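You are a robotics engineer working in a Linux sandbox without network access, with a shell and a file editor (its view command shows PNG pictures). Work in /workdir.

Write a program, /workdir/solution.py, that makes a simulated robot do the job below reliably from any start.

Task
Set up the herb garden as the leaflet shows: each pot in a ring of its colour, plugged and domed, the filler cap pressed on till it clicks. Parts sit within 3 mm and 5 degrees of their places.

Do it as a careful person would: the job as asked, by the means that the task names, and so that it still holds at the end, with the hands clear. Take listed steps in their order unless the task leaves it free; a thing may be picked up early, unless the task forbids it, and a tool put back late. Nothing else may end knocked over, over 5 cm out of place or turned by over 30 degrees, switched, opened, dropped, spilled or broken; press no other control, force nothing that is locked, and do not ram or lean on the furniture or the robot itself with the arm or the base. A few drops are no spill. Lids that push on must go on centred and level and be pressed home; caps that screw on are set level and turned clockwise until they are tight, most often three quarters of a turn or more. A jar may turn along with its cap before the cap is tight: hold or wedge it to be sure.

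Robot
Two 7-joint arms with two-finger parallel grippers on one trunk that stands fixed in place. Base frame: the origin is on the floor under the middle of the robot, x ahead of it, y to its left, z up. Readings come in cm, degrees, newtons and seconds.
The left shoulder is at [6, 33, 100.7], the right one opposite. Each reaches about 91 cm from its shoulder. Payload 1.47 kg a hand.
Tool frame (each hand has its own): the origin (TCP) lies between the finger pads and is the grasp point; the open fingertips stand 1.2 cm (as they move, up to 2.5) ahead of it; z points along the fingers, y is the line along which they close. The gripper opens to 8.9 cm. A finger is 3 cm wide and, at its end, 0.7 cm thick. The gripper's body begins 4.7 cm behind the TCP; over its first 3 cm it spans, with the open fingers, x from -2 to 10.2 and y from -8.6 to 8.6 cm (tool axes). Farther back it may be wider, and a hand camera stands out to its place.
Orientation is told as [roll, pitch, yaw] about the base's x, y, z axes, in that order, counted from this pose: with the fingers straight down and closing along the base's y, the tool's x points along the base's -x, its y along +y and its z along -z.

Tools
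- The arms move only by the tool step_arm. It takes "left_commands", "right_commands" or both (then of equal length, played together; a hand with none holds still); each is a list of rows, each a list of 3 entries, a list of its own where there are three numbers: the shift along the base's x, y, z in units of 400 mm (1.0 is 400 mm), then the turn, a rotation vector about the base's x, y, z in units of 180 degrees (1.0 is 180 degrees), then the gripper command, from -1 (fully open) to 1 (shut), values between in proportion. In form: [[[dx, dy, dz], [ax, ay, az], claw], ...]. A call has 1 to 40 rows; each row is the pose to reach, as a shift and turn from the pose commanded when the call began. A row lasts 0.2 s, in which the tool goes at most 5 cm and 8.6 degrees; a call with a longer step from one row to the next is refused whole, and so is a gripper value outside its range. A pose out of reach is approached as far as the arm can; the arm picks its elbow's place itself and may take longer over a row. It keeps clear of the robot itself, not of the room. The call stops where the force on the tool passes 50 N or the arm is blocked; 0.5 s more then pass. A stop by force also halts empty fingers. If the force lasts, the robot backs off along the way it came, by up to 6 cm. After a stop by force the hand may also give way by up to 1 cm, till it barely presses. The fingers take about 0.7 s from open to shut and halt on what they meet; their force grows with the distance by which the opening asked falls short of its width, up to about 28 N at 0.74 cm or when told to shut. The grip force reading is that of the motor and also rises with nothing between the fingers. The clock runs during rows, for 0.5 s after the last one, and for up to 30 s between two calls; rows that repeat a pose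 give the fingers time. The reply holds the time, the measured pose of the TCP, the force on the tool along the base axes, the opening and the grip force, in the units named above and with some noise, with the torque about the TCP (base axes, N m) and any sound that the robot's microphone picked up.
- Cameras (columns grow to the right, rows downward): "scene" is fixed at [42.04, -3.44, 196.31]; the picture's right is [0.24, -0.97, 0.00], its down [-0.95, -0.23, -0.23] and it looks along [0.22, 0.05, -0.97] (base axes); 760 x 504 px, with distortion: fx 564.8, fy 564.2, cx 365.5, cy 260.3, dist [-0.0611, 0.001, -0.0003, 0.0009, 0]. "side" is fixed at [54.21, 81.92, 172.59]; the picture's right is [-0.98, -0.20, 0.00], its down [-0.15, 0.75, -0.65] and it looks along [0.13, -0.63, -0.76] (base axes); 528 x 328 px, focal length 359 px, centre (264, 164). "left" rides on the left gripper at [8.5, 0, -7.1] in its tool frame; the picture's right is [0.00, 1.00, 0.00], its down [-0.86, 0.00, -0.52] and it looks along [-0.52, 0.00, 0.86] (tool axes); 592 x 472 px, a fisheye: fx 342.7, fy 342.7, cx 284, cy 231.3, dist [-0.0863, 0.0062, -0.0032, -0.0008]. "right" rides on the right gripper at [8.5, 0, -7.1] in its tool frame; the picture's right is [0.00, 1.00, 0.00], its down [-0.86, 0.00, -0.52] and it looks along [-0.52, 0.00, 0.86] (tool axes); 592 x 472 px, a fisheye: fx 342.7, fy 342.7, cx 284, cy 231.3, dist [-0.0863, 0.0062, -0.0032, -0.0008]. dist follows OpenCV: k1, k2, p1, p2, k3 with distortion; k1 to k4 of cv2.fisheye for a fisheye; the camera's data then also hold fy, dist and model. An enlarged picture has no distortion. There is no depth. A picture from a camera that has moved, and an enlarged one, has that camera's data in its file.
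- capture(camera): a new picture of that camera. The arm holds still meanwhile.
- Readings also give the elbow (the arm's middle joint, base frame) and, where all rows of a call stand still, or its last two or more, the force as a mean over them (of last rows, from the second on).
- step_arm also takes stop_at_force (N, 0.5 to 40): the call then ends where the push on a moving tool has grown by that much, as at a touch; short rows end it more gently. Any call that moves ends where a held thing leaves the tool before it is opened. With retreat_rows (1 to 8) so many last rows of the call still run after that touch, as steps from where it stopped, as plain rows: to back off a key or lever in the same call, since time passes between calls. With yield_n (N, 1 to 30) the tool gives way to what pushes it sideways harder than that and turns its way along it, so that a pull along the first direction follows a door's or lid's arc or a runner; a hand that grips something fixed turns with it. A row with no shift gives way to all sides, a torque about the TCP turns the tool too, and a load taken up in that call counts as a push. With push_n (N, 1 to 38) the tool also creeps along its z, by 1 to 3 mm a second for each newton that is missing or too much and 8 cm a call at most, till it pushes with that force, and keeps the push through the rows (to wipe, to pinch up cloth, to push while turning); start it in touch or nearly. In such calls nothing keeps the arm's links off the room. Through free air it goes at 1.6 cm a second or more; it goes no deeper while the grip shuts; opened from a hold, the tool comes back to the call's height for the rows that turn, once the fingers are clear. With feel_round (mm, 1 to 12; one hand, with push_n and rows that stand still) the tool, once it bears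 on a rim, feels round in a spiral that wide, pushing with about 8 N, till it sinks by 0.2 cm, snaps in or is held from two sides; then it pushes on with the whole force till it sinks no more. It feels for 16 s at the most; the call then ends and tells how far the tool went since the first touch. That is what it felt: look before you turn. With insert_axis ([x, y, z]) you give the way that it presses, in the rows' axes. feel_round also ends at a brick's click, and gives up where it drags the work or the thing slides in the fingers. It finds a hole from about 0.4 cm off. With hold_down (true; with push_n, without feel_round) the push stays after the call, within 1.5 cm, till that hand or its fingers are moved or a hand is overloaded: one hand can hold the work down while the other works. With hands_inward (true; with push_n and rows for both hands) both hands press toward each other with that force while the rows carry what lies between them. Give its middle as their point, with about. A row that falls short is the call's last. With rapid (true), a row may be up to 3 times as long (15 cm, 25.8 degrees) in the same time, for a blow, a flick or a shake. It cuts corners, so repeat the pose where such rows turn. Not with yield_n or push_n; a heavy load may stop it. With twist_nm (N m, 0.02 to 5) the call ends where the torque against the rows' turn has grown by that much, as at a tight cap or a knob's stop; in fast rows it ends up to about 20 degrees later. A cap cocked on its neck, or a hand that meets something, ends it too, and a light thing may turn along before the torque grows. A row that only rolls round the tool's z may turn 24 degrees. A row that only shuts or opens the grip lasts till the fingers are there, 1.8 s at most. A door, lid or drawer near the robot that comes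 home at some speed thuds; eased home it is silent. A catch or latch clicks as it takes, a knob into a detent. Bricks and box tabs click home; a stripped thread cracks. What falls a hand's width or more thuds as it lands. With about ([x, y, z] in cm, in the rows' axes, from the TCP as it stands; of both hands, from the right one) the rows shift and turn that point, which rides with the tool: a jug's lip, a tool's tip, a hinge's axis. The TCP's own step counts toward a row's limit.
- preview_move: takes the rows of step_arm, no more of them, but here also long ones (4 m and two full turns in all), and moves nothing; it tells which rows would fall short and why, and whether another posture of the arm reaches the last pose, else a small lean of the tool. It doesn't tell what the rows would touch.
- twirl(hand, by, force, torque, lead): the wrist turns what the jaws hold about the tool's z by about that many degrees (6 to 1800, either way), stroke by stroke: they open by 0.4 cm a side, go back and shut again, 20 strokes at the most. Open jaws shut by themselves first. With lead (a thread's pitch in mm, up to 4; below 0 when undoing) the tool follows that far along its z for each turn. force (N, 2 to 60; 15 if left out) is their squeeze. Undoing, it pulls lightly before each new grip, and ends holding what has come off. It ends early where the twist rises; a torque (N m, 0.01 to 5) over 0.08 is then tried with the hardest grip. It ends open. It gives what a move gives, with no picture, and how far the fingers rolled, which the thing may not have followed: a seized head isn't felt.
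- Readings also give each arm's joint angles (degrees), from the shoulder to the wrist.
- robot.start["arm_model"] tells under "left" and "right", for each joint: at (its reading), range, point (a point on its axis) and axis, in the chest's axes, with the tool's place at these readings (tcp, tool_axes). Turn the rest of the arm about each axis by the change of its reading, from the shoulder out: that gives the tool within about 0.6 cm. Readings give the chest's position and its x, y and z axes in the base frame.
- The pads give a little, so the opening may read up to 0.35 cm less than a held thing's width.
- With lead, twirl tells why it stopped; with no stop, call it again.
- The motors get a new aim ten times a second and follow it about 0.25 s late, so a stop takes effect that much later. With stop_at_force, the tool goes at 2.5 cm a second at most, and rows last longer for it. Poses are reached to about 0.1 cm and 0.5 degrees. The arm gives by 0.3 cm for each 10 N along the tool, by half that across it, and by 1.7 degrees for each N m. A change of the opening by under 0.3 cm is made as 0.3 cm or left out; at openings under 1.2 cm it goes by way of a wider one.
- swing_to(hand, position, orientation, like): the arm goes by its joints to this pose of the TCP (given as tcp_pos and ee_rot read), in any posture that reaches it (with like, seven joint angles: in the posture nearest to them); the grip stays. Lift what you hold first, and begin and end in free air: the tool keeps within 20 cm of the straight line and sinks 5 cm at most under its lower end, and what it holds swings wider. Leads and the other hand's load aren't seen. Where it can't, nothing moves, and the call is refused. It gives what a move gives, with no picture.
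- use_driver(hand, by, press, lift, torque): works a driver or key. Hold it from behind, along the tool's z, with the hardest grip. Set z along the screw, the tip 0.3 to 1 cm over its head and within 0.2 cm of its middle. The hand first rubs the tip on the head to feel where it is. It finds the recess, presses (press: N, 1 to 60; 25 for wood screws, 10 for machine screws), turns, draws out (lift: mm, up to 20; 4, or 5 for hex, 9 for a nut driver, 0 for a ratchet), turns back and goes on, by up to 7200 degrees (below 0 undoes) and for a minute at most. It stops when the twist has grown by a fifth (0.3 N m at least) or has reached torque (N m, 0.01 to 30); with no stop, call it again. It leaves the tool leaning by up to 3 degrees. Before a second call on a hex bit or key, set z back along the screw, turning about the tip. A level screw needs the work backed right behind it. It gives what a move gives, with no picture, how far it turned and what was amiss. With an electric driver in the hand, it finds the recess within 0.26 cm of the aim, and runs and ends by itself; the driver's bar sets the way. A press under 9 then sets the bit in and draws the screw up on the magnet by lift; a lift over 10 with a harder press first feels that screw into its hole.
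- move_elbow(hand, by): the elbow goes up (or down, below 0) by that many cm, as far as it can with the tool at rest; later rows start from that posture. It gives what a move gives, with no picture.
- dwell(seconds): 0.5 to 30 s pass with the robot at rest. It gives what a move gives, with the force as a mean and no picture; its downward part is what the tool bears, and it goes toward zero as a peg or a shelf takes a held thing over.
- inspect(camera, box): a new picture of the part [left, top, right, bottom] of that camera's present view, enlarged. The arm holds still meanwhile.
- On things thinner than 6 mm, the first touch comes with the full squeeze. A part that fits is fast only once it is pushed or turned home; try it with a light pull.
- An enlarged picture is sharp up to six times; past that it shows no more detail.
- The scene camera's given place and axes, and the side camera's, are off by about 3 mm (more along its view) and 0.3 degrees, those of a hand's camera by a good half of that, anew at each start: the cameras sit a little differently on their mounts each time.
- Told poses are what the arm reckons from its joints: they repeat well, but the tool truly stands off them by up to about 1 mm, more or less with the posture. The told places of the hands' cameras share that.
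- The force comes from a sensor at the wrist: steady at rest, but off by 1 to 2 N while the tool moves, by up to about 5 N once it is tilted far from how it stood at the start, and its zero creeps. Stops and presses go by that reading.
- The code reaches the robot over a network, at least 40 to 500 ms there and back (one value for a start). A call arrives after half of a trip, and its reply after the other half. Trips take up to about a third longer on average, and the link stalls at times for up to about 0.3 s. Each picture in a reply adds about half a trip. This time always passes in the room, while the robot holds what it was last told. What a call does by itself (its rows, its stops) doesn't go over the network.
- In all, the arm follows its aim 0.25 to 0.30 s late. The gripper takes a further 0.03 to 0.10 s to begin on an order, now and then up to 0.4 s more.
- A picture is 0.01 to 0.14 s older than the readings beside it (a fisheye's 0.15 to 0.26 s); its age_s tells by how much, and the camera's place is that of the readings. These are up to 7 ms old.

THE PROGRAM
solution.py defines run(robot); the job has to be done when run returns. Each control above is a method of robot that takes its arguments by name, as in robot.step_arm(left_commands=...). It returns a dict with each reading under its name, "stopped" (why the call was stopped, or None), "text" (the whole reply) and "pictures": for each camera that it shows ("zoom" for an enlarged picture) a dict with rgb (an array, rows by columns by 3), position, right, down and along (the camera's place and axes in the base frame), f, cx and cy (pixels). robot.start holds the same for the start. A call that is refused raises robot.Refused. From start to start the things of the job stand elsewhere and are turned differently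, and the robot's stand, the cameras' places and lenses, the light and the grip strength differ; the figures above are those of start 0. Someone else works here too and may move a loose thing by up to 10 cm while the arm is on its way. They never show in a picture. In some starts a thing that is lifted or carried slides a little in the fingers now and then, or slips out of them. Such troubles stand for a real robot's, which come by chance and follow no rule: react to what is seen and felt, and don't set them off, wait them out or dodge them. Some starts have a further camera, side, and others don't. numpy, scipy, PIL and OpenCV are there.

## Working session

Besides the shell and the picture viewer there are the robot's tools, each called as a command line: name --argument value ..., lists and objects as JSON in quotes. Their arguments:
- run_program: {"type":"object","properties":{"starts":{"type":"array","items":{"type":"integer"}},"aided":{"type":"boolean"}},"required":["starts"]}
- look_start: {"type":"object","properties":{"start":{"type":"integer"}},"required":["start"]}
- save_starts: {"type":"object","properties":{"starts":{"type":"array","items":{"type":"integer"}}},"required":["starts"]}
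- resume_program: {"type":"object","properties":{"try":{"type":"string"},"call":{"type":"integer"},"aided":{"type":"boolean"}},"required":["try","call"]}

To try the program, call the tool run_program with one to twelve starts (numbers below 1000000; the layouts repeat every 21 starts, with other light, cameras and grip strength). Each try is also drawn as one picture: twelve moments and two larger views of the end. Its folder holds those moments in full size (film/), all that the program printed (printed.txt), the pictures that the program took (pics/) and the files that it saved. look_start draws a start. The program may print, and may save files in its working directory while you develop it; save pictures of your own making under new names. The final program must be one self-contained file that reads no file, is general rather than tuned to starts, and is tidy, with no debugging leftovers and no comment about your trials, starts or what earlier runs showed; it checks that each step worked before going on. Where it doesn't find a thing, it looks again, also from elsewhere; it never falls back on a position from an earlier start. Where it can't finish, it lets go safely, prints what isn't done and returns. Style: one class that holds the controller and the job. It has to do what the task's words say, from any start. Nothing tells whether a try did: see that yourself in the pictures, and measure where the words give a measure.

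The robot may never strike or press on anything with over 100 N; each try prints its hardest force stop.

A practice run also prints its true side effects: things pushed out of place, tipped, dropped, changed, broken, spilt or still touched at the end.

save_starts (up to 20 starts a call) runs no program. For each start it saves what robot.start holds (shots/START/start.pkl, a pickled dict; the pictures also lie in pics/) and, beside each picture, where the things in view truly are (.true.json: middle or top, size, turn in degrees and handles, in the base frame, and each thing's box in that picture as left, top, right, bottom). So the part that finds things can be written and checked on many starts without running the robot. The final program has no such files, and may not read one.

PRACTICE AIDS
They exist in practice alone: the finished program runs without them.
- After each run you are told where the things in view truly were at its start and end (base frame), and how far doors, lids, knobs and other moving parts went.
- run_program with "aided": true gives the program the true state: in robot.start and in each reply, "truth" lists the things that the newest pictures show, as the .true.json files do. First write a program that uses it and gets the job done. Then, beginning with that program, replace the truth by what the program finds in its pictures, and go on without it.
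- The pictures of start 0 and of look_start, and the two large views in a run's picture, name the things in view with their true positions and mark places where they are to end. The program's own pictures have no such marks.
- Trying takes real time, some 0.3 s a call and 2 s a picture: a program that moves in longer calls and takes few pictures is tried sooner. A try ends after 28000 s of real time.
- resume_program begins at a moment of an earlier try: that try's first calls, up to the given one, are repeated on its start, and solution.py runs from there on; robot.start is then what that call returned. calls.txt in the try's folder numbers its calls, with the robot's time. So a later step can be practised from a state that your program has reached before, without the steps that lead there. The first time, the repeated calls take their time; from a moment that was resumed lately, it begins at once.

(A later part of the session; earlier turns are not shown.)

View /workdir/v/sheet0.png

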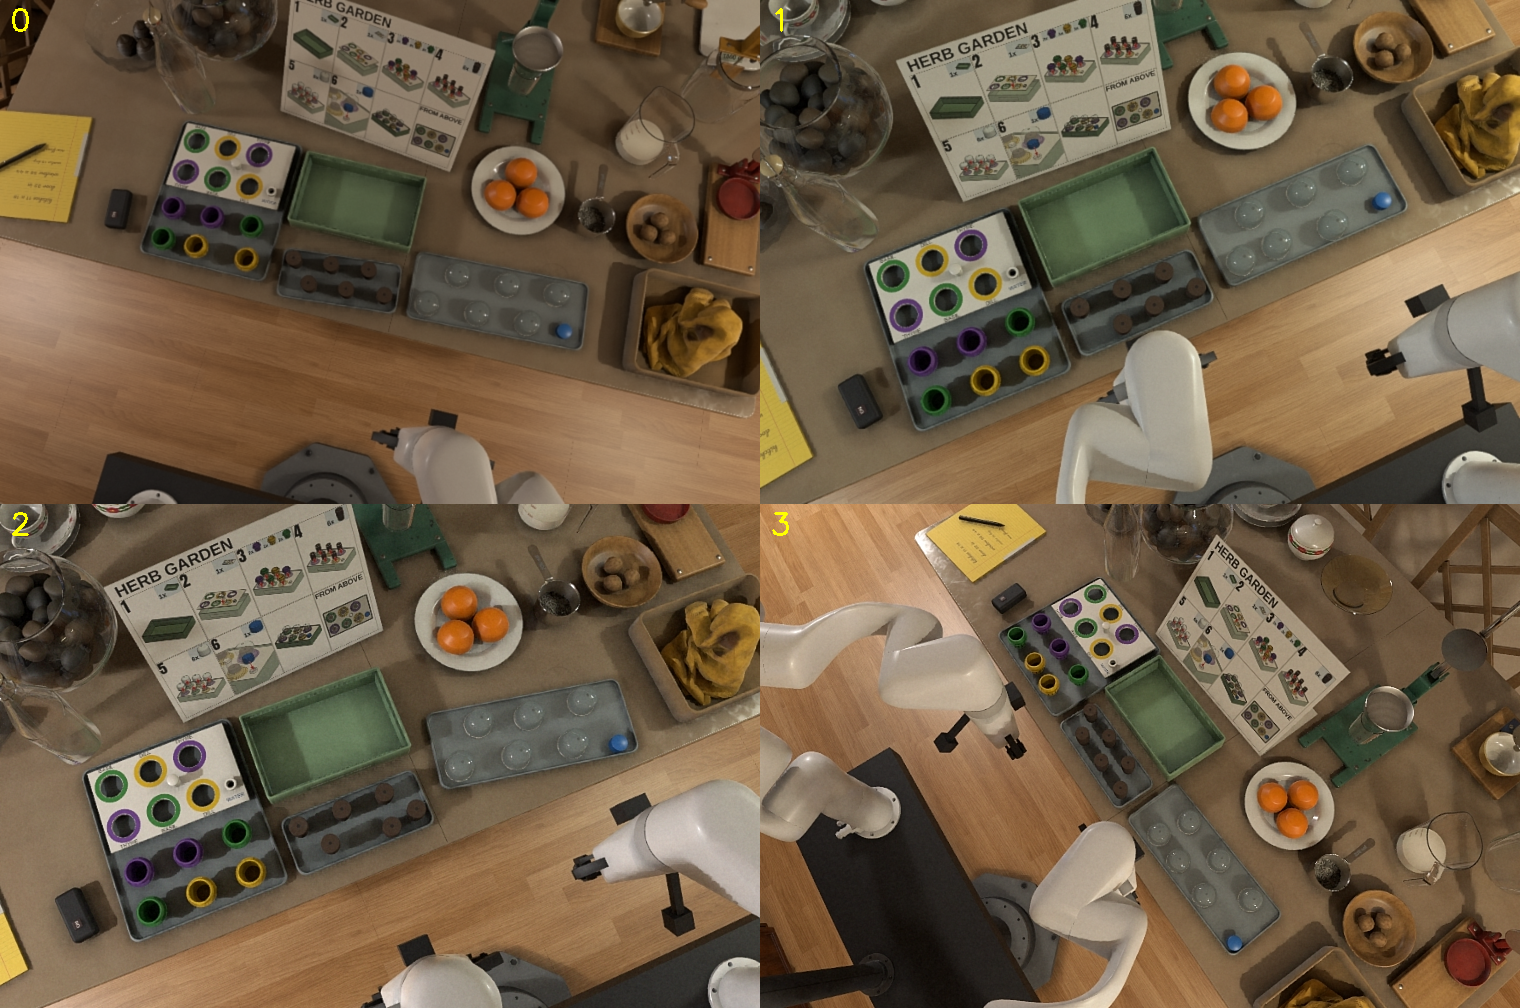

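View /workdir/v/sheet1.png

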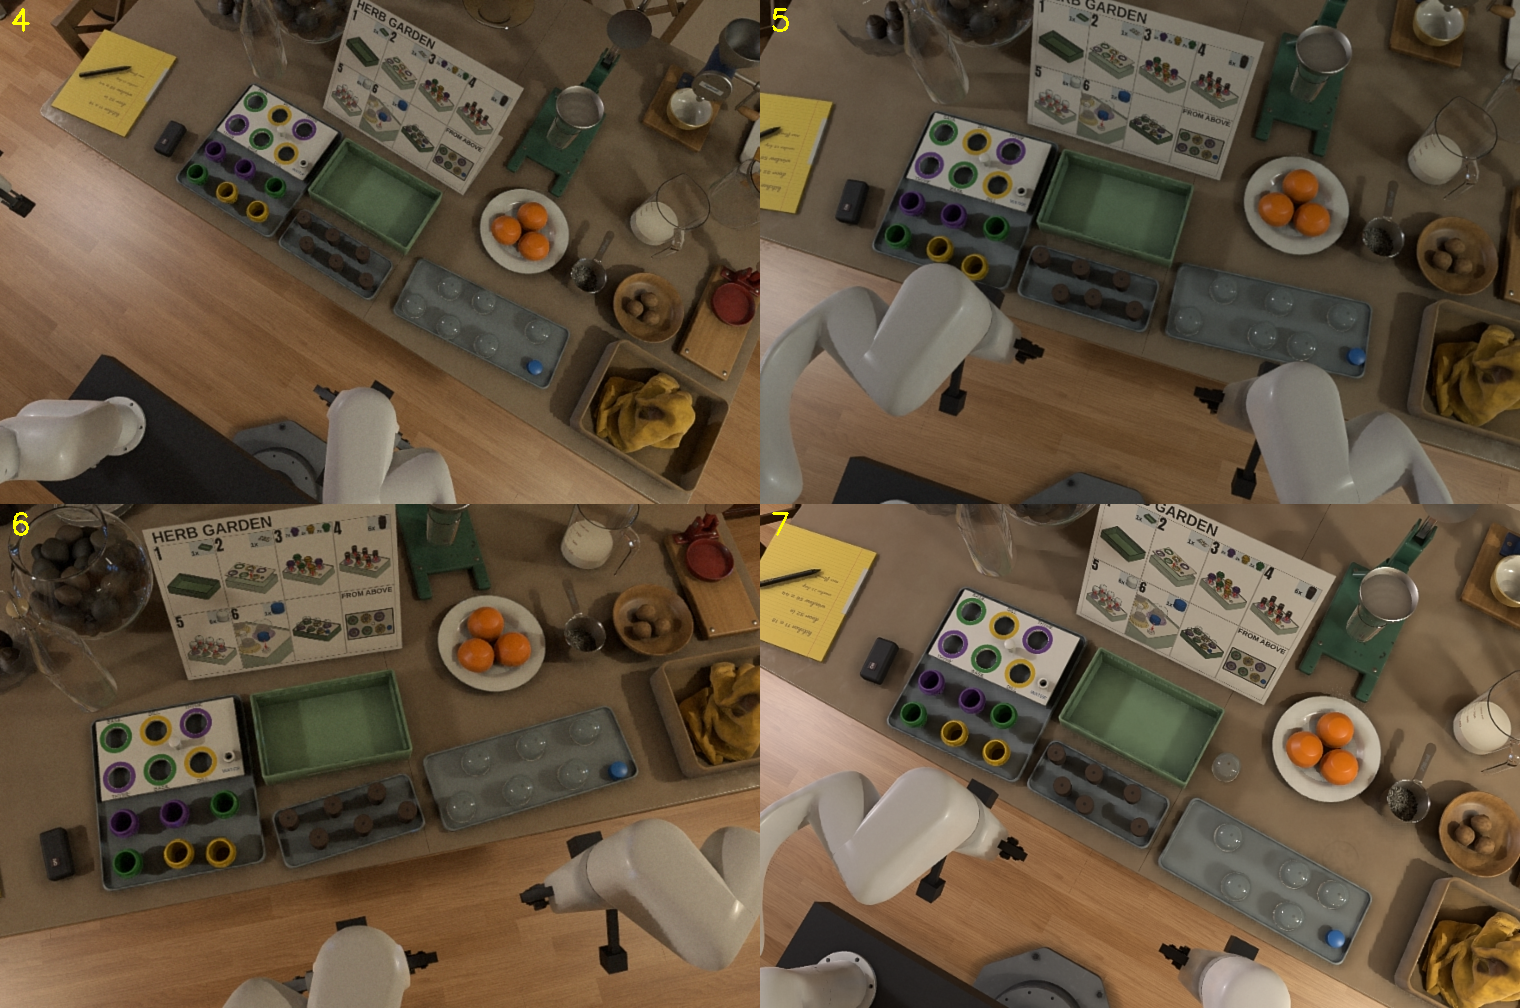

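View /workdir/v/sheet2.png

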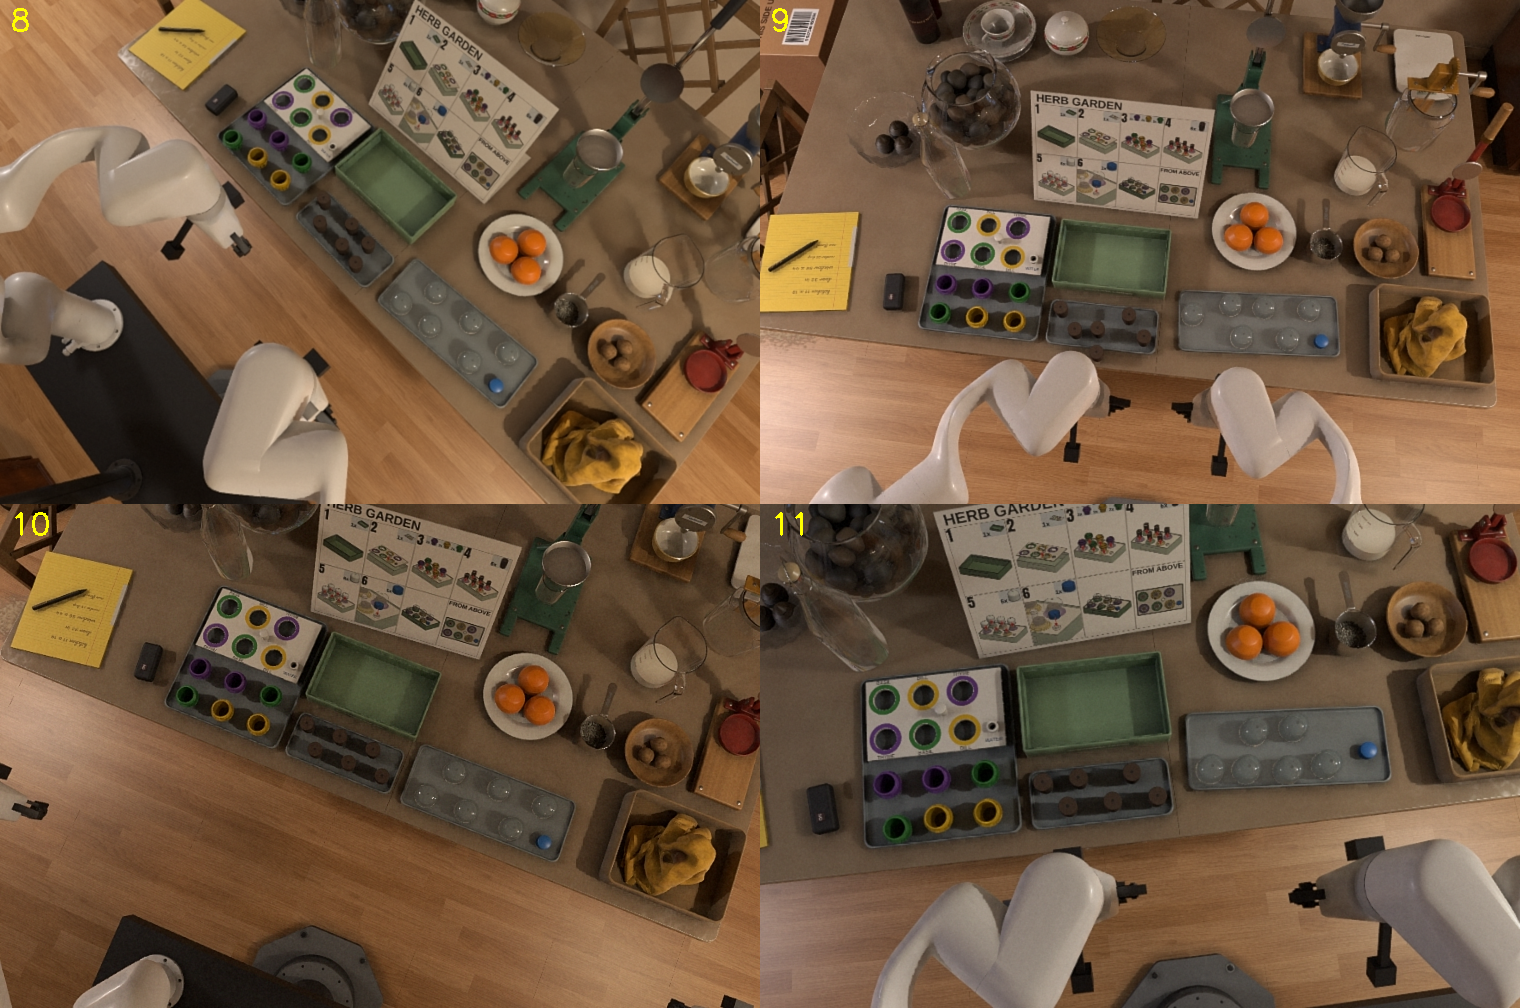

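View /workdir/v/sheet3.png

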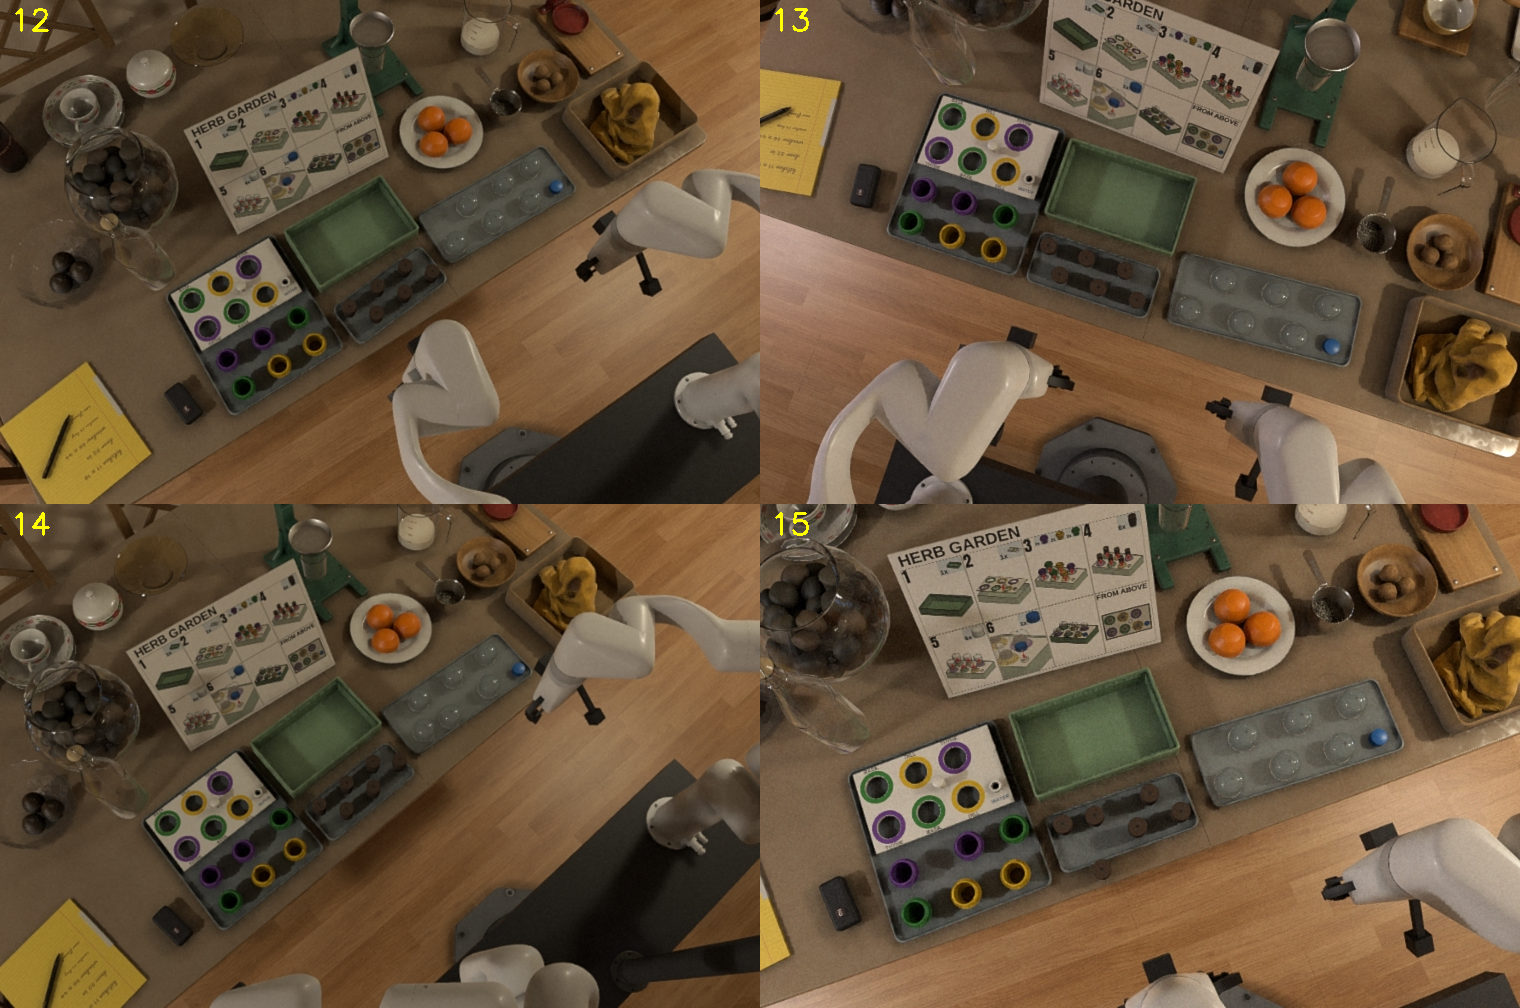

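View /workdir/v/sheet4.png

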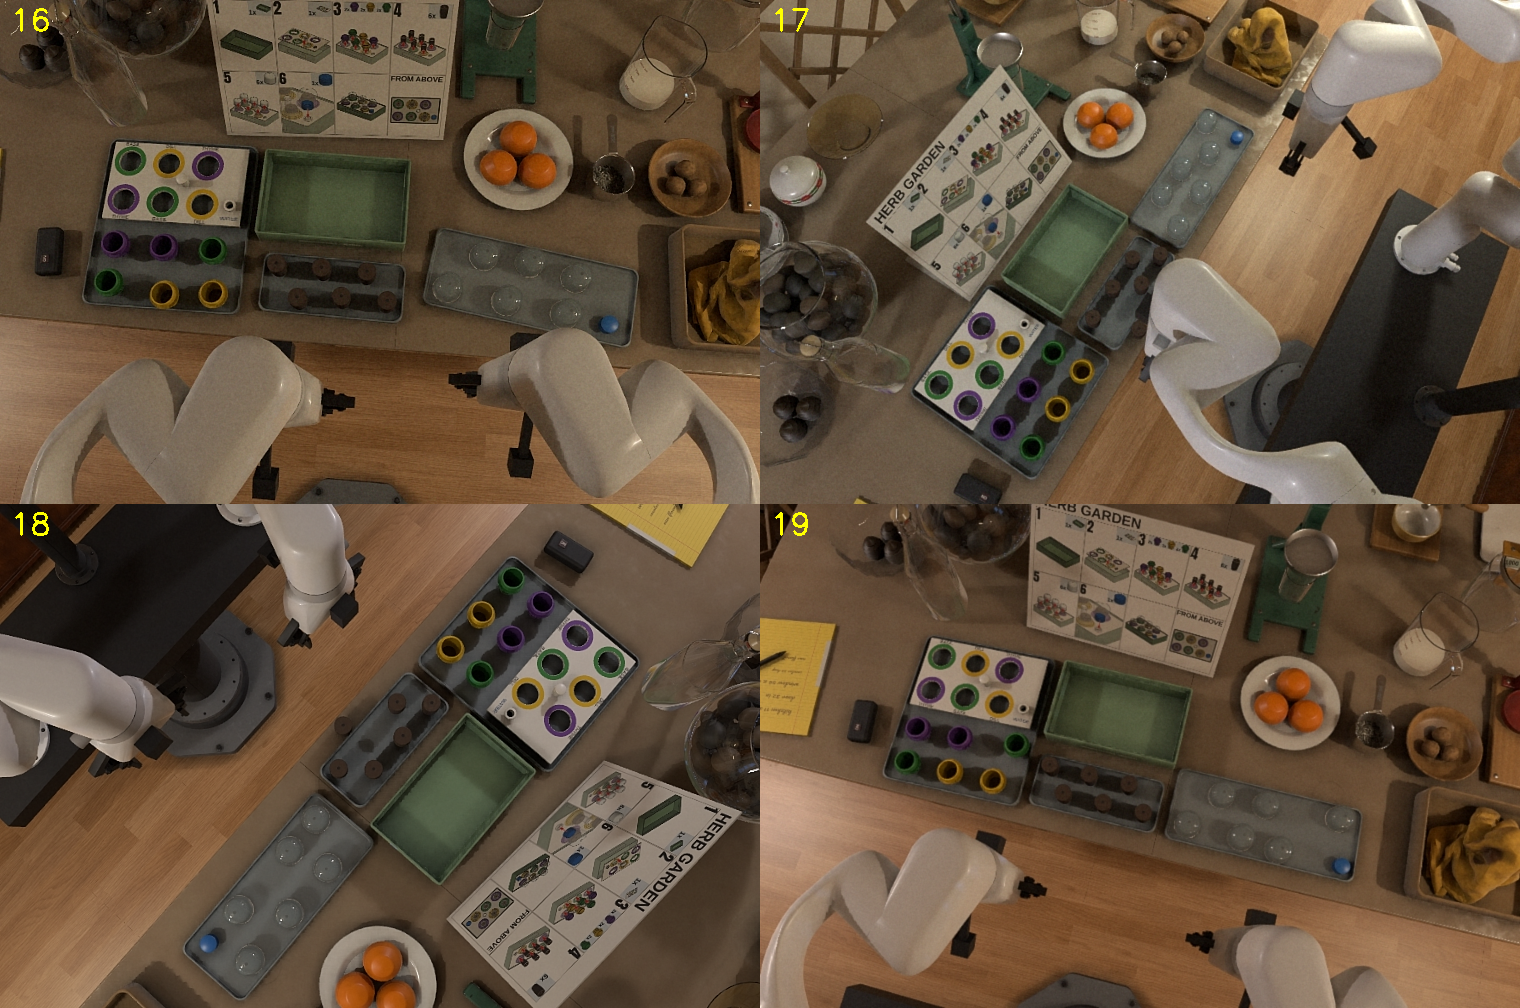

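```bash
cd /workdir; python3 -c "
import json,glob,pickle
for s in range(20):
    T={}
    for f in glob.glob(f'shots/{s}/pics/*.true.json'):
        for t in json.load(open(f))['things']:
            T[(t['name'],tuple(t['centre']))]=t
    st=pickle.load(open(f'shots/{s}/start.pkl','rb'))
    print('==',s,len(T), st['left_tcp_pos'],st['left_ee_rot'],st['right_tcp_pos'],st['right_ee_rot'], st['chest position'], list(st['pictures']))
    by={}
    for (n,c),t in T.items(): by.setdefault(n,[]).append((c[0],c[1],t['yaw']) if n not in ('herb garden tank','pot deck') else (c,t['yaw'],t['size']))
    print('  ',' | '.join(n.split()[0][:6]+n.split()[-1][:4]+' '+' '.join(str(x).replace(' ','') for x in sorted(v)) for n,v in sorted(by.items())))
"
```

```text
== 0 16 [45.61, 66.06, 109.57] [0.0, 0.0, 0.0] [36.46, -14.19, 108.57] [0.0, -0.1, 0.0] [0.01, -0.0, 100.7] ['scene', 'right', 'left', 'side']
   greenpot (63.0,47.0,-90.0) (70.2,29.0,-90.0) | growdome (63.1,-11.6,-88.0) (63.5,-22.4,-88.0) (70.7,-16.7,-88.0) (71.1,-27.5,-88.0) | herbtank ((81.2,8.0,78.7),-90.0,[27.0,16.5,5.5]) | peatplug (60.8,13.5,-85.0) (61.4,5.6,-85.0) (65.2,17.9,-85.0) (65.9,10.0,-85.0) (66.5,2.0,-85.0) | potdeck ((83.2,38.0,79.3),-90.0,[26.0,15.5,3.4]) | purplepot (70.2,38.0,-90.0) (70.2,47.0,-90.0) | yellowpot (62.9,28.0,0.0)
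== 1 16 [44.25, 13.62, 101.11] [0.0, 0.0, 0.0] [35.15, -17.28, 110.81] [0.0, -0.1, 0.0] [-0.01, -0.01, 100.69] ['scene', 'right', 'left', 'side']
   greenpot (57.1,47.1,-91.0) (64.1,29.0,-91.0) | growdome (59.0,-11.7,-90.0) (59.3,-19.0,104.0) (66.5,-27.8,-90.0) (66.5,-17.0,-90.0) | herbtank ((76.2,8.0,78.7),-90.0,[27.0,16.5,5.5]) | peatplug (56.5,12.8,171.0) (57.3,6.5,-90.0) (62.1,2.5,-90.0) (62.1,10.5,-90.0) (62.1,18.5,-90.0) | potdeck ((77.2,37.8,79.3),-91.0,[26.0,15.5,3.4]) | purplepot (64.2,38.0,-91.0) (64.3,47.0,-91.0) | yellowpot (56.9,29.1,-91.0)
== 2 16 [33.28, 20.66, 112.04] [0.0, 0.0, 0.0] [38.09, -9.06, 108.39] [0.0, 0.0, 0.0] [-0.01, -0.0, 100.69] ['scene', 'right', 'left', 'side']
   greenpot (58.0,57.0,-90.0) (65.2,39.0,-90.0) | growdome (60.2,-13.1,-101.0) (62.1,-2.5,-101.0) (66.2,-18.5,-18.0) (68.4,-9.1,-101.0) | herbtank ((76.4,18.2,78.7),-91.0,[27.0,16.5,5.5]) | peatplug (56.1,13.6,-110.0) (57.3,24.5,-90.0) (62.1,12.5,-90.0) (62.1,20.5,-90.0) (62.1,28.5,-90.0) | potdeck ((78.2,48.0,79.3),-90.0,[26.0,15.5,3.4]) | purplepot (65.2,48.0,-90.0) (65.2,57.0,-90.0) | yellowpot (58.0,39.0,-90.0)
== 3 16 [42.16, 19.14, 104.25] [0.1, 0.0, 0.0] [44.41, -13.03, 102.1] [0.0, 0.0, 0.1] [-0.02, -0.0, 100.69] ['scene', 'right', 'left', 'side']
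   greenpot (58.0,52.0,-90.0) (65.2,34.0,-90.0) | growdome (59.0,-9.5,72.0) (59.2,-16.8,-87.0) (66.3,-11.1,-87.0) (66.8,-21.9,-87.0) | herbtank ((76.2,13.0,78.7),-90.0,[27.0,16.5,5.5]) | peatplug (57.3,11.5,-90.0) (57.3,19.5,-90.0) (62.1,7.5,-90.0) (62.1,15.5,-90.0) (62.1,23.5,-90.0) | potdeck ((78.2,43.0,79.3),-90.0,[26.0,15.5,3.4]) | purplepot (65.2,43.0,-90.0) (65.2,52.0,-90.0) | yellowpot (57.7,35.8,169.0)
== 4 16 [34.86, 60.79, 112.02] [0.0, 0.0, 0.0] [37.22, -12.04, 107.47] [0.0, 0.1, 0.1] [0.01, 0.03, 100.71] ['scene', 'right', 'left', 'side']
   greenpot (63.0,52.0,-90.0) (70.2,34.0,-90.0) | growdome (63.8,-17.3,40.0) (63.8,-8.4,-85.0) (71.6,-13.1,-85.0) (72.9,-21.3,-22.0) | herbtank ((81.2,13.0,78.7),-90.0,[27.0,16.5,5.5]) | peatplug (62.3,11.5,-90.0) (62.3,19.5,-90.0) (67.1,7.5,-90.0) (67.1,15.5,-90.0) (67.1,23.5,-90.0) | potdeck ((83.2,43.0,79.3),-90.0,[26.0,15.5,3.4]) | purplepot (70.2,43.0,-90.0) (70.2,52.0,-90.0) | yellowpot (63.0,34.0,-90.0)
== 5 16 [41.74, 20.06, 106.0] [0.0, 0.0, 0.1] [42.99, -17.14, 105.03] [0.0, -0.1, 0.1] [-0.01, -0.0, 100.69] ['scene', 'right', 'left', 'side']
   greenpot (58.0,52.0,-90.0) (65.2,34.0,-90.0) | growdome (59.0,-6.7,-86.0) (60.3,-20.7,94.0) (66.8,-11.5,-86.0) (67.5,-22.3,-86.0) | herbtank ((76.2,13.0,78.7),-90.0,[27.0,16.5,5.5]) | peatplug (56.4,17.6,74.0) (57.3,11.5,-90.0) (62.1,7.5,-90.0) (62.1,15.5,-90.0) (62.1,23.5,-90.0) | potdeck ((78.2,43.0,79.3),-90.0,[26.0,15.5,3.4]) | purplepot (65.2,43.0,-90.0) (65.2,52.0,-90.0) | yellowpot (56.6,35.2,93.0)
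== 6 16 [37.62, 10.85, 109.62] [0.1, 0.0, 0.1] [42.31, -18.67, 103.47] [0.0, 0.0, 0.1] [0.01, 0.01, 100.69] ['scene', 'right', 'left', 'side']
   greenpot (63.0,47.0,-90.0) (70.2,29.0,-90.0) | growdome (62.0,-12.3,-85.0) (63.0,-23.1,-85.0) (69.9,-17.1,-85.0) (70.9,-27.8,-85.0) | herbtank ((81.2,8.0,78.7),-90.0,[27.0,16.5,5.5]) | peatplug (60.8,13.7,-84.0) (61.6,5.8,-84.0) (65.1,18.2,-84.0) (66.0,10.2,-84.0) (66.8,2.3,-84.0) | potdeck ((83.2,38.0,79.3),-90.0,[26.0,15.5,3.4]) | purplepot (70.2,38.0,-90.0) (70.2,47.0,-90.0) | yellowpot (61.8,30.8,169.0)
== 7 16 [42.97, 17.23, 104.11] [0.1, 0.1, 0.0] [41.26, -20.9, 104.32] [-0.1, 0.0, 0.0] [0.0, 0.02, 100.69] ['scene', 'right', 'left', 'side']
   greenpot (56.0,46.8,-86.0) (64.0,31.3,6.0) | growdome (56.3,-22.1,-91.0) (63.4,-30.6,-26.0) (63.9,-16.8,-91.0) (75.6,-10.6,-62.0) | herbtank ((76.2,8.0,78.7),-90.0,[27.0,16.5,5.5]) | peatplug (56.2,9.2,29.0) (57.3,14.5,-90.0) (62.1,2.5,-90.0) (62.1,10.5,-90.0) (62.1,18.5,-90.0) | potdeck ((76.8,39.1,79.3),-86.0,[26.0,15.5,3.4]) | purplepot (63.2,47.3,-86.0) (63.8,38.3,-86.0) | yellowpot (57.2,28.9,-86.0)
== 8 16 [43.67, 15.45, 103.84] [0.0, 0.0, 0.0] [35.42, -16.66, 111.91] [0.0, 0.0, 0.0] [-0.01, 0.0, 100.67] ['scene', 'right', 'left', 'side']
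   greenpot (61.6,46.7,146.0) (70.2,29.0,-90.0) | growdome (63.1,-14.4,163.0) (64.2,-22.8,171.0) (71.0,-18.2,-86.0) (71.8,-29.0,-86.0) | herbtank ((83.1,8.1,78.7),-89.0,[27.0,16.5,5.5]) | peatplug (62.2,5.1,-90.0) (62.3,13.1,-90.0) (67.0,1.0,-90.0) (67.1,17.0,-90.0) (67.5,7.2,-25.0) | potdeck ((83.2,38.0,79.3),-90.0,[26.0,15.5,3.4]) | purplepot (70.2,38.0,-90.0) (70.2,47.0,-90.0) | yellowpot (63.0,29.0,-90.0)
== 9 16 [36.92, 13.05, 108.01] [0.0, 0.1, 0.0] [37.51, -11.22, 106.66] [0.1, 0.0, -0.1] [0.01, -0.0, 100.71] ['scene', 'right', 'left', 'side']
   greenpot (58.0,52.0,-90.0) (65.2,34.0,-90.0) | growdome (60.5,-19.3,-86.0) (64.7,-7.4,64.0) (68.1,-16.3,75.0) (68.2,-24.2,-86.0) | herbtank ((76.2,13.0,78.7),-90.0,[27.0,16.5,5.5]) | peatplug (52.6,13.9,-4.0) (57.3,19.5,-90.0) (58.1,14.3,-79.0) (62.1,7.5,-90.0) (62.1,23.5,-90.0) | potdeck ((78.2,43.0,79.3),-90.0,[26.0,15.5,3.4]) | purplepot (65.2,43.0,-90.0) (65.2,52.0,-90.0) | yellowpot (58.0,34.0,-90.0)
== 10 16 [34.76, 60.86, 108.64] [0.0, 0.0, 0.0] [44.48, -67.4, 99.04] [-0.1, 0.0, 0.1] [-0.0, 0.02, 100.69] ['scene', 'right', 'left', 'side']
   greenpot (68.0,52.0,-90.0) (75.2,34.0,-90.0) | growdome (67.4,-16.9,-90.0) (67.4,-7.4,112.0) (74.8,-11.4,-90.0) (74.9,-22.2,-90.0) | herbtank ((86.2,13.0,78.7),-90.0,[27.0,16.5,5.5]) | peatplug (67.3,11.5,-90.0) (67.3,19.5,-90.0) (72.1,7.5,-90.0) (72.1,15.5,-90.0) (72.1,23.5,-90.0) | potdeck ((88.2,43.0,79.3),-90.0,[26.0,15.5,3.4]) | purplepot (75.2,43.0,-90.0) (75.2,52.0,-90.0) | yellowpot (68.0,34.0,-90.0)
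== 11 16 [40.6, 22.24, 108.49] [0.0, -0.1, 0.0] [37.56, -11.15, 111.27] [0.0, 0.0, 0.0] [0.0, 0.0, 100.69] ['scene', 'right', 'left', 'side']
   greenpot (56.9,55.5,74.0) (65.2,39.0,-90.0) | growdome (59.8,-16.2,-19.0) (61.7,-2.0,-94.0) (67.9,-18.7,-94.0) (67.9,-11.2,156.0) | herbtank ((76.2,18.0,78.7),-90.0,[27.0,16.5,5.5]) | peatplug (57.3,16.5,-90.0) (57.3,24.5,-90.0) (62.1,12.5,-90.0) (62.1,28.5,-90.0) (62.2,22.1,11.0) | potdeck ((78.2,48.0,79.3),-90.0,[26.0,15.5,3.4]) | purplepot (65.2,48.0,-90.0) (65.2,57.0,-90.0) | yellowpot (58.0,39.0,-90.0)
== 12 16 [40.98, 21.5, 106.55] [0.0, 0.0, 0.0] [41.81, -19.91, 103.59] [0.0, 0.0, 0.0] [-0.01, -0.0, 100.7] ['scene', 'right', 'left', 'side']
   greenpot (63.0,52.0,-90.0) (70.2,34.0,-90.0) | growdome (66.0,-17.3,-91.0) (66.2,-6.5,-91.0) (72.7,-25.5,93.0) (72.8,-14.7,-85.0) | herbtank ((81.2,13.0,78.7),-90.0,[27.0,16.5,5.5]) | peatplug (61.3,18.8,-85.0) (62.0,10.9,-85.0) (65.8,23.2,-85.0) (66.5,15.3,-85.0) (67.1,7.3,-85.0) | potdeck ((83.2,43.0,79.3),-90.0,[26.0,15.5,3.4]) | purplepot (70.2,43.0,-90.0) (70.2,52.0,-90.0) | yellowpot (63.0,34.0,-90.0)
== 13 16 [40.87, 21.67, 105.0] [0.0, 0.0, 0.0] [43.99, -14.52, 101.1] [0.0, -0.1, 0.0] [0.01, -0.0, 100.68] ['scene', 'right', 'left', 'side']
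   greenpot (58.0,57.0,-90.0) (65.2,39.0,-90.0) | growdome (59.0,-2.0,-86.0) (59.7,-12.8,-86.0) (66.8,-7.0,-86.0) (67.5,-17.7,-86.0) | herbtank ((76.2,18.0,78.7),-90.0,[27.0,16.5,5.5]) | peatplug (57.3,16.5,-90.0) (57.3,24.5,-90.0) (62.1,12.5,-90.0) (62.1,20.5,-90.0) (62.1,28.5,-90.0) | potdeck ((78.2,48.0,79.3),-90.0,[26.0,15.5,3.4]) | purplepot (65.2,48.0,-90.0) (65.2,57.0,-90.0) | yellowpot (58.0,39.0,-90.0)
== 14 16 [32.66, 62.9, 103.7] [0.0, 0.0, 0.0] [42.71, -17.84, 102.34] [0.0, -0.2, 0.1] [-0.02, 0.01, 100.7] ['scene', 'right', 'left', 'side']
   greenpot (58.0,57.0,-90.0) (65.6,37.1,-177.0) | growdome (59.7,-10.2,-68.0) (61.1,-2.9,-7.0) (67.1,-18.3,-94.0) (67.9,-7.5,-94.0) | herbtank ((76.2,18.0,78.7),-90.0,[27.0,16.5,5.5]) | peatplug (57.3,16.5,-90.0) (57.3,24.5,-90.0) (62.1,12.5,-90.0) (62.1,20.5,-90.0) (62.1,28.5,-90.0) | potdeck ((78.2,48.0,79.3),-90.0,[26.0,15.5,3.4]) | purplepot (65.2,48.0,-90.0) (65.2,57.0,-90.0) | yellowpot (58.0,39.0,-90.0)
== 15 16 [37.21, 12.24, 107.62] [-0.1, 0.0, 0.0] [42.12, -19.2, 102.17] [0.0, 0.0, 0.0] [0.02, 0.0, 100.69] ['scene', 'right', 'left', 'side']
   greenpot (61.3,47.0,-88.0) (69.4,26.9,73.0) | growdome (64.3,-22.9,-92.0) (64.7,-12.1,-92.0) (71.5,-28.6,-92.0) (71.9,-17.8,-92.0) | herbtank ((81.2,8.0,78.7),-90.0,[27.0,16.5,5.5]) | peatplug (57.5,14.7,116.0) (62.3,6.5,-90.0) (66.7,12.8,178.0) (67.1,2.5,-90.0) (67.1,18.5,-90.0) | potdeck ((81.7,38.7,79.3),-88.0,[26.0,15.5,3.4]) | purplepot (68.5,47.3,-88.0) (69.3,35.2,117.0) | yellowpot (61.9,29.0,-88.0)
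== 16 16 [38.09, 9.09, 111.99] [0.0, 0.0, 0.0] [42.16, -19.14, 105.42] [0.0, -0.1, -0.1] [-0.0, -0.01, 100.69] ['scene', 'right', 'left', 'side']
   greenpot (57.2,46.9,-89.0) (64.6,29.0,-89.0) | growdome (60.1,-24.4,-98.0) (61.7,-13.7,-98.0) (67.6,-28.5,-81.0) (68.2,-20.1,-98.0) | herbtank ((76.2,8.0,78.7),-90.0,[27.0,16.5,5.5]) | peatplug (57.0,12.6,168.0) (57.8,5.0,-91.0) (62.5,0.9,-91.0) (62.7,8.9,-91.0) (62.8,16.9,-91.0) | potdeck ((77.5,38.1,79.3),-89.0,[26.0,15.5,3.4]) | purplepot (64.4,47.0,-89.0) (64.5,38.0,-89.0) | yellowpot (56.7,27.8,42.0)
== 17 16 [45.02, 24.64, 107.19] [0.1, 0.2, 0.0] [42.47, -18.38, 107.01] [0.0, 0.0, 0.0] [-0.01, -0.01, 100.69] ['scene', 'right', 'left', 'side']
   greenpot (58.0,52.0,-90.0) (65.2,34.0,-90.0) | growdome (57.7,-16.3,-90.0) (57.7,-5.5,-90.0) (64.7,-19.4,5.0) (65.1,-10.9,-90.0) | herbtank ((76.2,13.0,78.7),-90.0,[27.0,16.5,5.5]) | peatplug (52.6,20.3,52.0) (57.3,11.5,-90.0) (62.1,7.5,-90.0) (62.1,15.5,-90.0) (62.1,23.5,-90.0) | potdeck ((78.2,43.0,79.3),-90.0,[26.0,15.5,3.4]) | purplepot (65.2,43.0,-90.0) (65.2,52.0,-90.0) | yellowpot (58.0,34.0,-90.0)
== 18 16 [42.56, 18.13, 102.24] [0.1, -0.2, 0.1] [37.56, -11.07, 107.96] [0.0, 0.0, 0.0] [0.01, -0.0, 100.72] ['scene', 'right', 'left', 'side']
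   greenpot (58.0,52.0,-90.0) (65.2,34.0,-90.0) | growdome (59.9,-6.1,-89.0) (60.1,-13.6,-26.0) (67.4,-11.3,-89.0) (67.7,-22.1,-89.0) | herbtank ((76.2,13.0,78.7),-90.0,[27.0,16.5,5.5]) | peatplug (52.7,9.9,40.0) (57.3,19.5,-90.0) (62.1,7.5,-90.0) (62.1,15.5,-90.0) (62.1,23.5,-90.0) | potdeck ((78.2,43.0,79.3),-90.0,[26.0,15.5,3.4]) | purplepot (65.2,43.0,-90.0) (65.2,52.0,-90.0) | yellowpot (58.0,34.0,-90.0)
== 19 16 [43.0, 17.12, 104.05] [0.0, 0.1, 0.1] [41.78, -19.98, 103.51] [0.0, 0.0, -0.1] [0.0, 0.01, 100.71] ['scene', 'right', 'left', 'side']
   greenpot (61.1,46.9,-89.0) (69.8,26.5,83.0) | growdome (62.7,-21.3,-90.0) (62.7,-10.5,-90.0) (70.1,-15.9,-90.0) (70.2,-24.9,102.0) | herbtank ((81.2,8.0,78.7),-90.0,[27.0,16.5,5.5]) | peatplug (62.3,6.5,-90.0) (62.3,14.5,-90.0) (67.1,2.5,-90.0) (67.1,10.5,-90.0) (67.1,18.5,-90.0) | potdeck ((81.5,38.4,79.3),-89.0,[26.0,15.5,3.4]) | purplepot (68.3,47.1,-89.0) (68.5,38.1,-89.0) | yellowpot (61.6,28.9,-89.0)
```

```bash
cd /workdir; cat > solution.py <<'EOF'
import numpy as np
def run(robot):
    for box in ([120,20,400,215],[120,20,260,120],[240,10,400,120],[150,110,290,215],[260,90,400,200],
                [80,210,280,345],[100,310,290,440],[230,160,420,300],[270,260,440,380],[420,170,640,290]):
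        r = robot.inspect(camera="scene", box=box)
        print(r["text"][-300:])
        print({k:(v if k!='rgb' else v.shape) for k,v in r["pictures"]["zoom"].items()})
EOF
```

```text
(no output)
```

run_program --starts '[2]' --aided true

```text
start 2: the program ran to its end; ended at 4 s after 10 calls; force stops 0; side effects: none; picture: runs/002_start2/film.png
truly, at the start (base frame, cm): herb garden tank middle [76.4, 18.2, 78.7], turned -91.0 degrees; pot deck middle [78.2, 48.0, 79.3], turned -90.0 degrees; green net pot middle [58.0, 57.0, 78.5], turned -90.0 degrees; peat plug middle [62.1, 28.5, 78.9], turned -90.0 degrees; grow dome middle [62.1, -2.5, 78.7], turned -101.0 degrees; yellow net pot middle [58.0, 39.0, 78.5], turned -90.0 degrees; peat plug middle [57.3, 24.5, 78.9], turned -90.0 degrees; grow dome middle [68.4, -9.1, 78.7], turned -101.0 degrees; purple net pot middle [65.2, 48.0, 78.5], turned -90.0 degrees; peat plug middle [62.1, 20.5, 78.9], turned -90.0 degrees; grow dome middle [60.2, -13.1, 78.7], turned -101.0 degrees; purple net pot middle [65.2, 57.0, 78.5], turned -90.0 degrees; peat plug middle [56.1, 13.6, 78.9], turned -110.0 degrees; grow dome middle [66.2, -18.5, 78.7], turned -18.0 degrees; green net pot middle [65.2, 39.0, 78.5], turned -90.0 degrees; peat plug middle [62.1, 12.5, 78.9], turned -90.0 degrees
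truly, at the end (base frame, cm): herb garden tank middle [76.4, 18.2, 78.7], turned -91.0 degrees; pot deck middle [78.2, 48.0, 79.3], turned -90.0 degrees; green net pot middle [58.0, 57.0, 78.5], turned -90.0 degrees; peat plug middle [62.1, 28.5, 78.9], turned -90.0 degrees; grow dome middle [62.1, -2.5, 78.7], turned -101.0 degrees; yellow net pot middle [58.0, 39.0, 78.5], turned -90.0 degrees; peat plug middle [57.3, 24.5, 78.9], turned -90.0 degrees; grow dome middle [68.4, -9.1, 78.7], turned -101.0 degrees; purple net pot middle [65.2, 48.0, 78.5], turned -90.0 degrees; peat plug middle [62.1, 20.5, 78.9], turned -90.0 degrees; grow dome middle [60.2, -13.1, 78.7], turned -101.0 degrees; purple net pot middle [65.2, 57.0, 78.5], turned -90.0 degrees; peat plug middle [56.1, 13.6, 78.9], turned -110.0 degrees; grow dome middle [66.2, -18.5, 78.7], turned -18.0 degrees; green net pot middle [65.2, 39.0, 78.5], turned -90.0 degrees; peat plug middle [62.1, 12.5, 78.9], turned -90.0 degrees
3173.0, 'cx': 1245.4, 'cy': 1190.2, 'age_s': 0.033, 'rgb': (505, 760, 3)}
4.48 times; it has an f, cx and cy of its own
{'position': array([ 41.3 ,  25.73, 192.6 ]), 'right': array([-0.3716, -0.9284,  0.    ]), 'down': array([-0.897 ,  0.359 , -0.2579]), 'along': array([ 0.2394, -0.0958, -0.9662]), 'f': 2924.2, 'cx': 586.7, 'cy': 1135.3, 'age_s': 0.04, 'rgb': (505, 760, 3)}
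4.73 times; it has an f, cx and cy of its own
{'position': array([ 41.3 ,  25.73, 192.6 ]), 'right': array([-0.3716, -0.9284,  0.    ]), 'down': array([-0.897 ,  0.359 , -0.2579]), 'along': array([ 0.2394, -0.0958, -0.9662]), 'f': 3091.3, 'cx': 1074.8, 'cy': 719.6, 'age_s': 0.026, 'rgb': (505, 760, 3)}
4.54 times; it has an f, cx and cy of its own
{'position': array([ 41.3 ,  25.73, 192.6 ]), 'right': array([-0.3716, -0.9284,  0.    ]), 'down': array([-0.897 ,  0.359 , -0.2579]), 'along': array([ 0.2394, -0.0958, -0.9662]), 'f': 2967.2, 'cx': 542.6, 'cy': 779.1, 'age_s': 0.03, 'rgb': (505, 760, 3)}
3.68 times; it has an f, cx and cy of its own
{'position': array([ 41.3 ,  25.73, 192.6 ]), 'right': array([-0.3716, -0.9284,  0.    ]), 'down': array([-0.897 ,  0.359 , -0.2579]), 'along': array([ 0.2394, -0.0958, -0.9662]), 'f': 2403.0, 'cx': 1070.6, 'cy': 187.7, 'age_s': 0.049, 'rgb': (505, 760, 3)}
3.79 times; it has an f, cx and cy of its own
{'position': array([ 41.3 ,  25.73, 192.6 ]), 'right': array([-0.3716, -0.9284,  0.    ]), 'down': array([-0.897 ,  0.359 , -0.2579]), 'along': array([ 0.2394, -0.0958, -0.9662]), 'f': 2475.8, 'cx': 1035.1, 'cy': -189.0, 'age_s': 0.046, 'rgb': (505, 760, 3)}
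3.59 times; it has an f, cx and cy of its own
{'position': array([ 41.3 ,  25.73, 192.6 ]), 'right': array([-0.3716, -0.9284,  0.    ]), 'down': array([-0.897 ,  0.359 , -0.2579]), 'along': array([ 0.2394, -0.0958, -0.9662]), 'f': 2341.6, 'cx': 526.1, 'cy': 361.5, 'age_s': 0.029, 'rgb': (505, 760, 3)}
4.18 times; it has an f, cx and cy of its own
{'position': array([ 41.3 ,  25.73, 192.6 ]), 'right': array([-0.3716, -0.9284,  0.    ]), 'down': array([-0.897 ,  0.359 , -0.2579]), 'along': array([ 0.2394, -0.0958, -0.9662]), 'f': 2731.0, 'cx': 424.4, 'cy': 1.3, 'age_s': 0.053, 'rgb': (505, 760, 3)}
3.41 times; it has an f, cx and cy of its own
{'position': array([ 41.3 ,  25.73, 192.6 ]), 'right': array([-0.3716, -0.9284,  0.    ]), 'down': array([-0.897 ,  0.359 , -0.2579]), 'along': array([ 0.2394, -0.0958, -0.9662]), 'f': 2225.3, 'cx': -185.9, 'cy': 356.6, 'age_s': 0.053, 'rgb': (505, 760, 3)}
```

```bash
cd /workdir; ls runs/002_start2 runs/002_start2/pics; cat runs/002_start2/calls.txt; python3 -c "
import cv2, numpy as np, glob
fs=sorted(glob.glob('runs/002_start2/pics/*zoom.png'))
ims=[cv2.resize(cv2.imread(f),(760,505)) for f in fs]
cv2.imwrite('v/a.png',np.vstack([np.hstack(ims[1:3]),np.hstack(ims[3:5])]))
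cv2.imwrite('v/b.png',np.vstack([np.hstack(ims[5:7]),np.hstack(ims[7:9])]))
"
```

```text
runs/002_start2:
calls.txt
film
film.png
pics
printed.txt
solution.py

runs/002_start2/pics:
000_left.json
000_left.png
000_right.json
000_right.png
000_scene.json
000_scene.png
000_side.json
000_side.png
001_zoom.json
001_zoom.png
002_zoom.json
002_zoom.png
003_zoom.json
003_zoom.png
004_zoom.json
004_zoom.png
005_zoom.json
005_zoom.png
006_zoom.json
006_zoom.png
007_zoom.json
007_zoom.png
008_zoom.json
008_zoom.png
009_zoom.json
009_zoom.png
010_zoom.json
010_zoom.png
1 0.2 s inspect
2 0.6 s inspect
3 1.0 s inspect
4 1.4 s inspect
5 1.8 s inspect
6 2.2 s inspect
7 2.6 s inspect
8 3.2 s inspect
9 3.6 s inspect
10 4.0 s inspect
```

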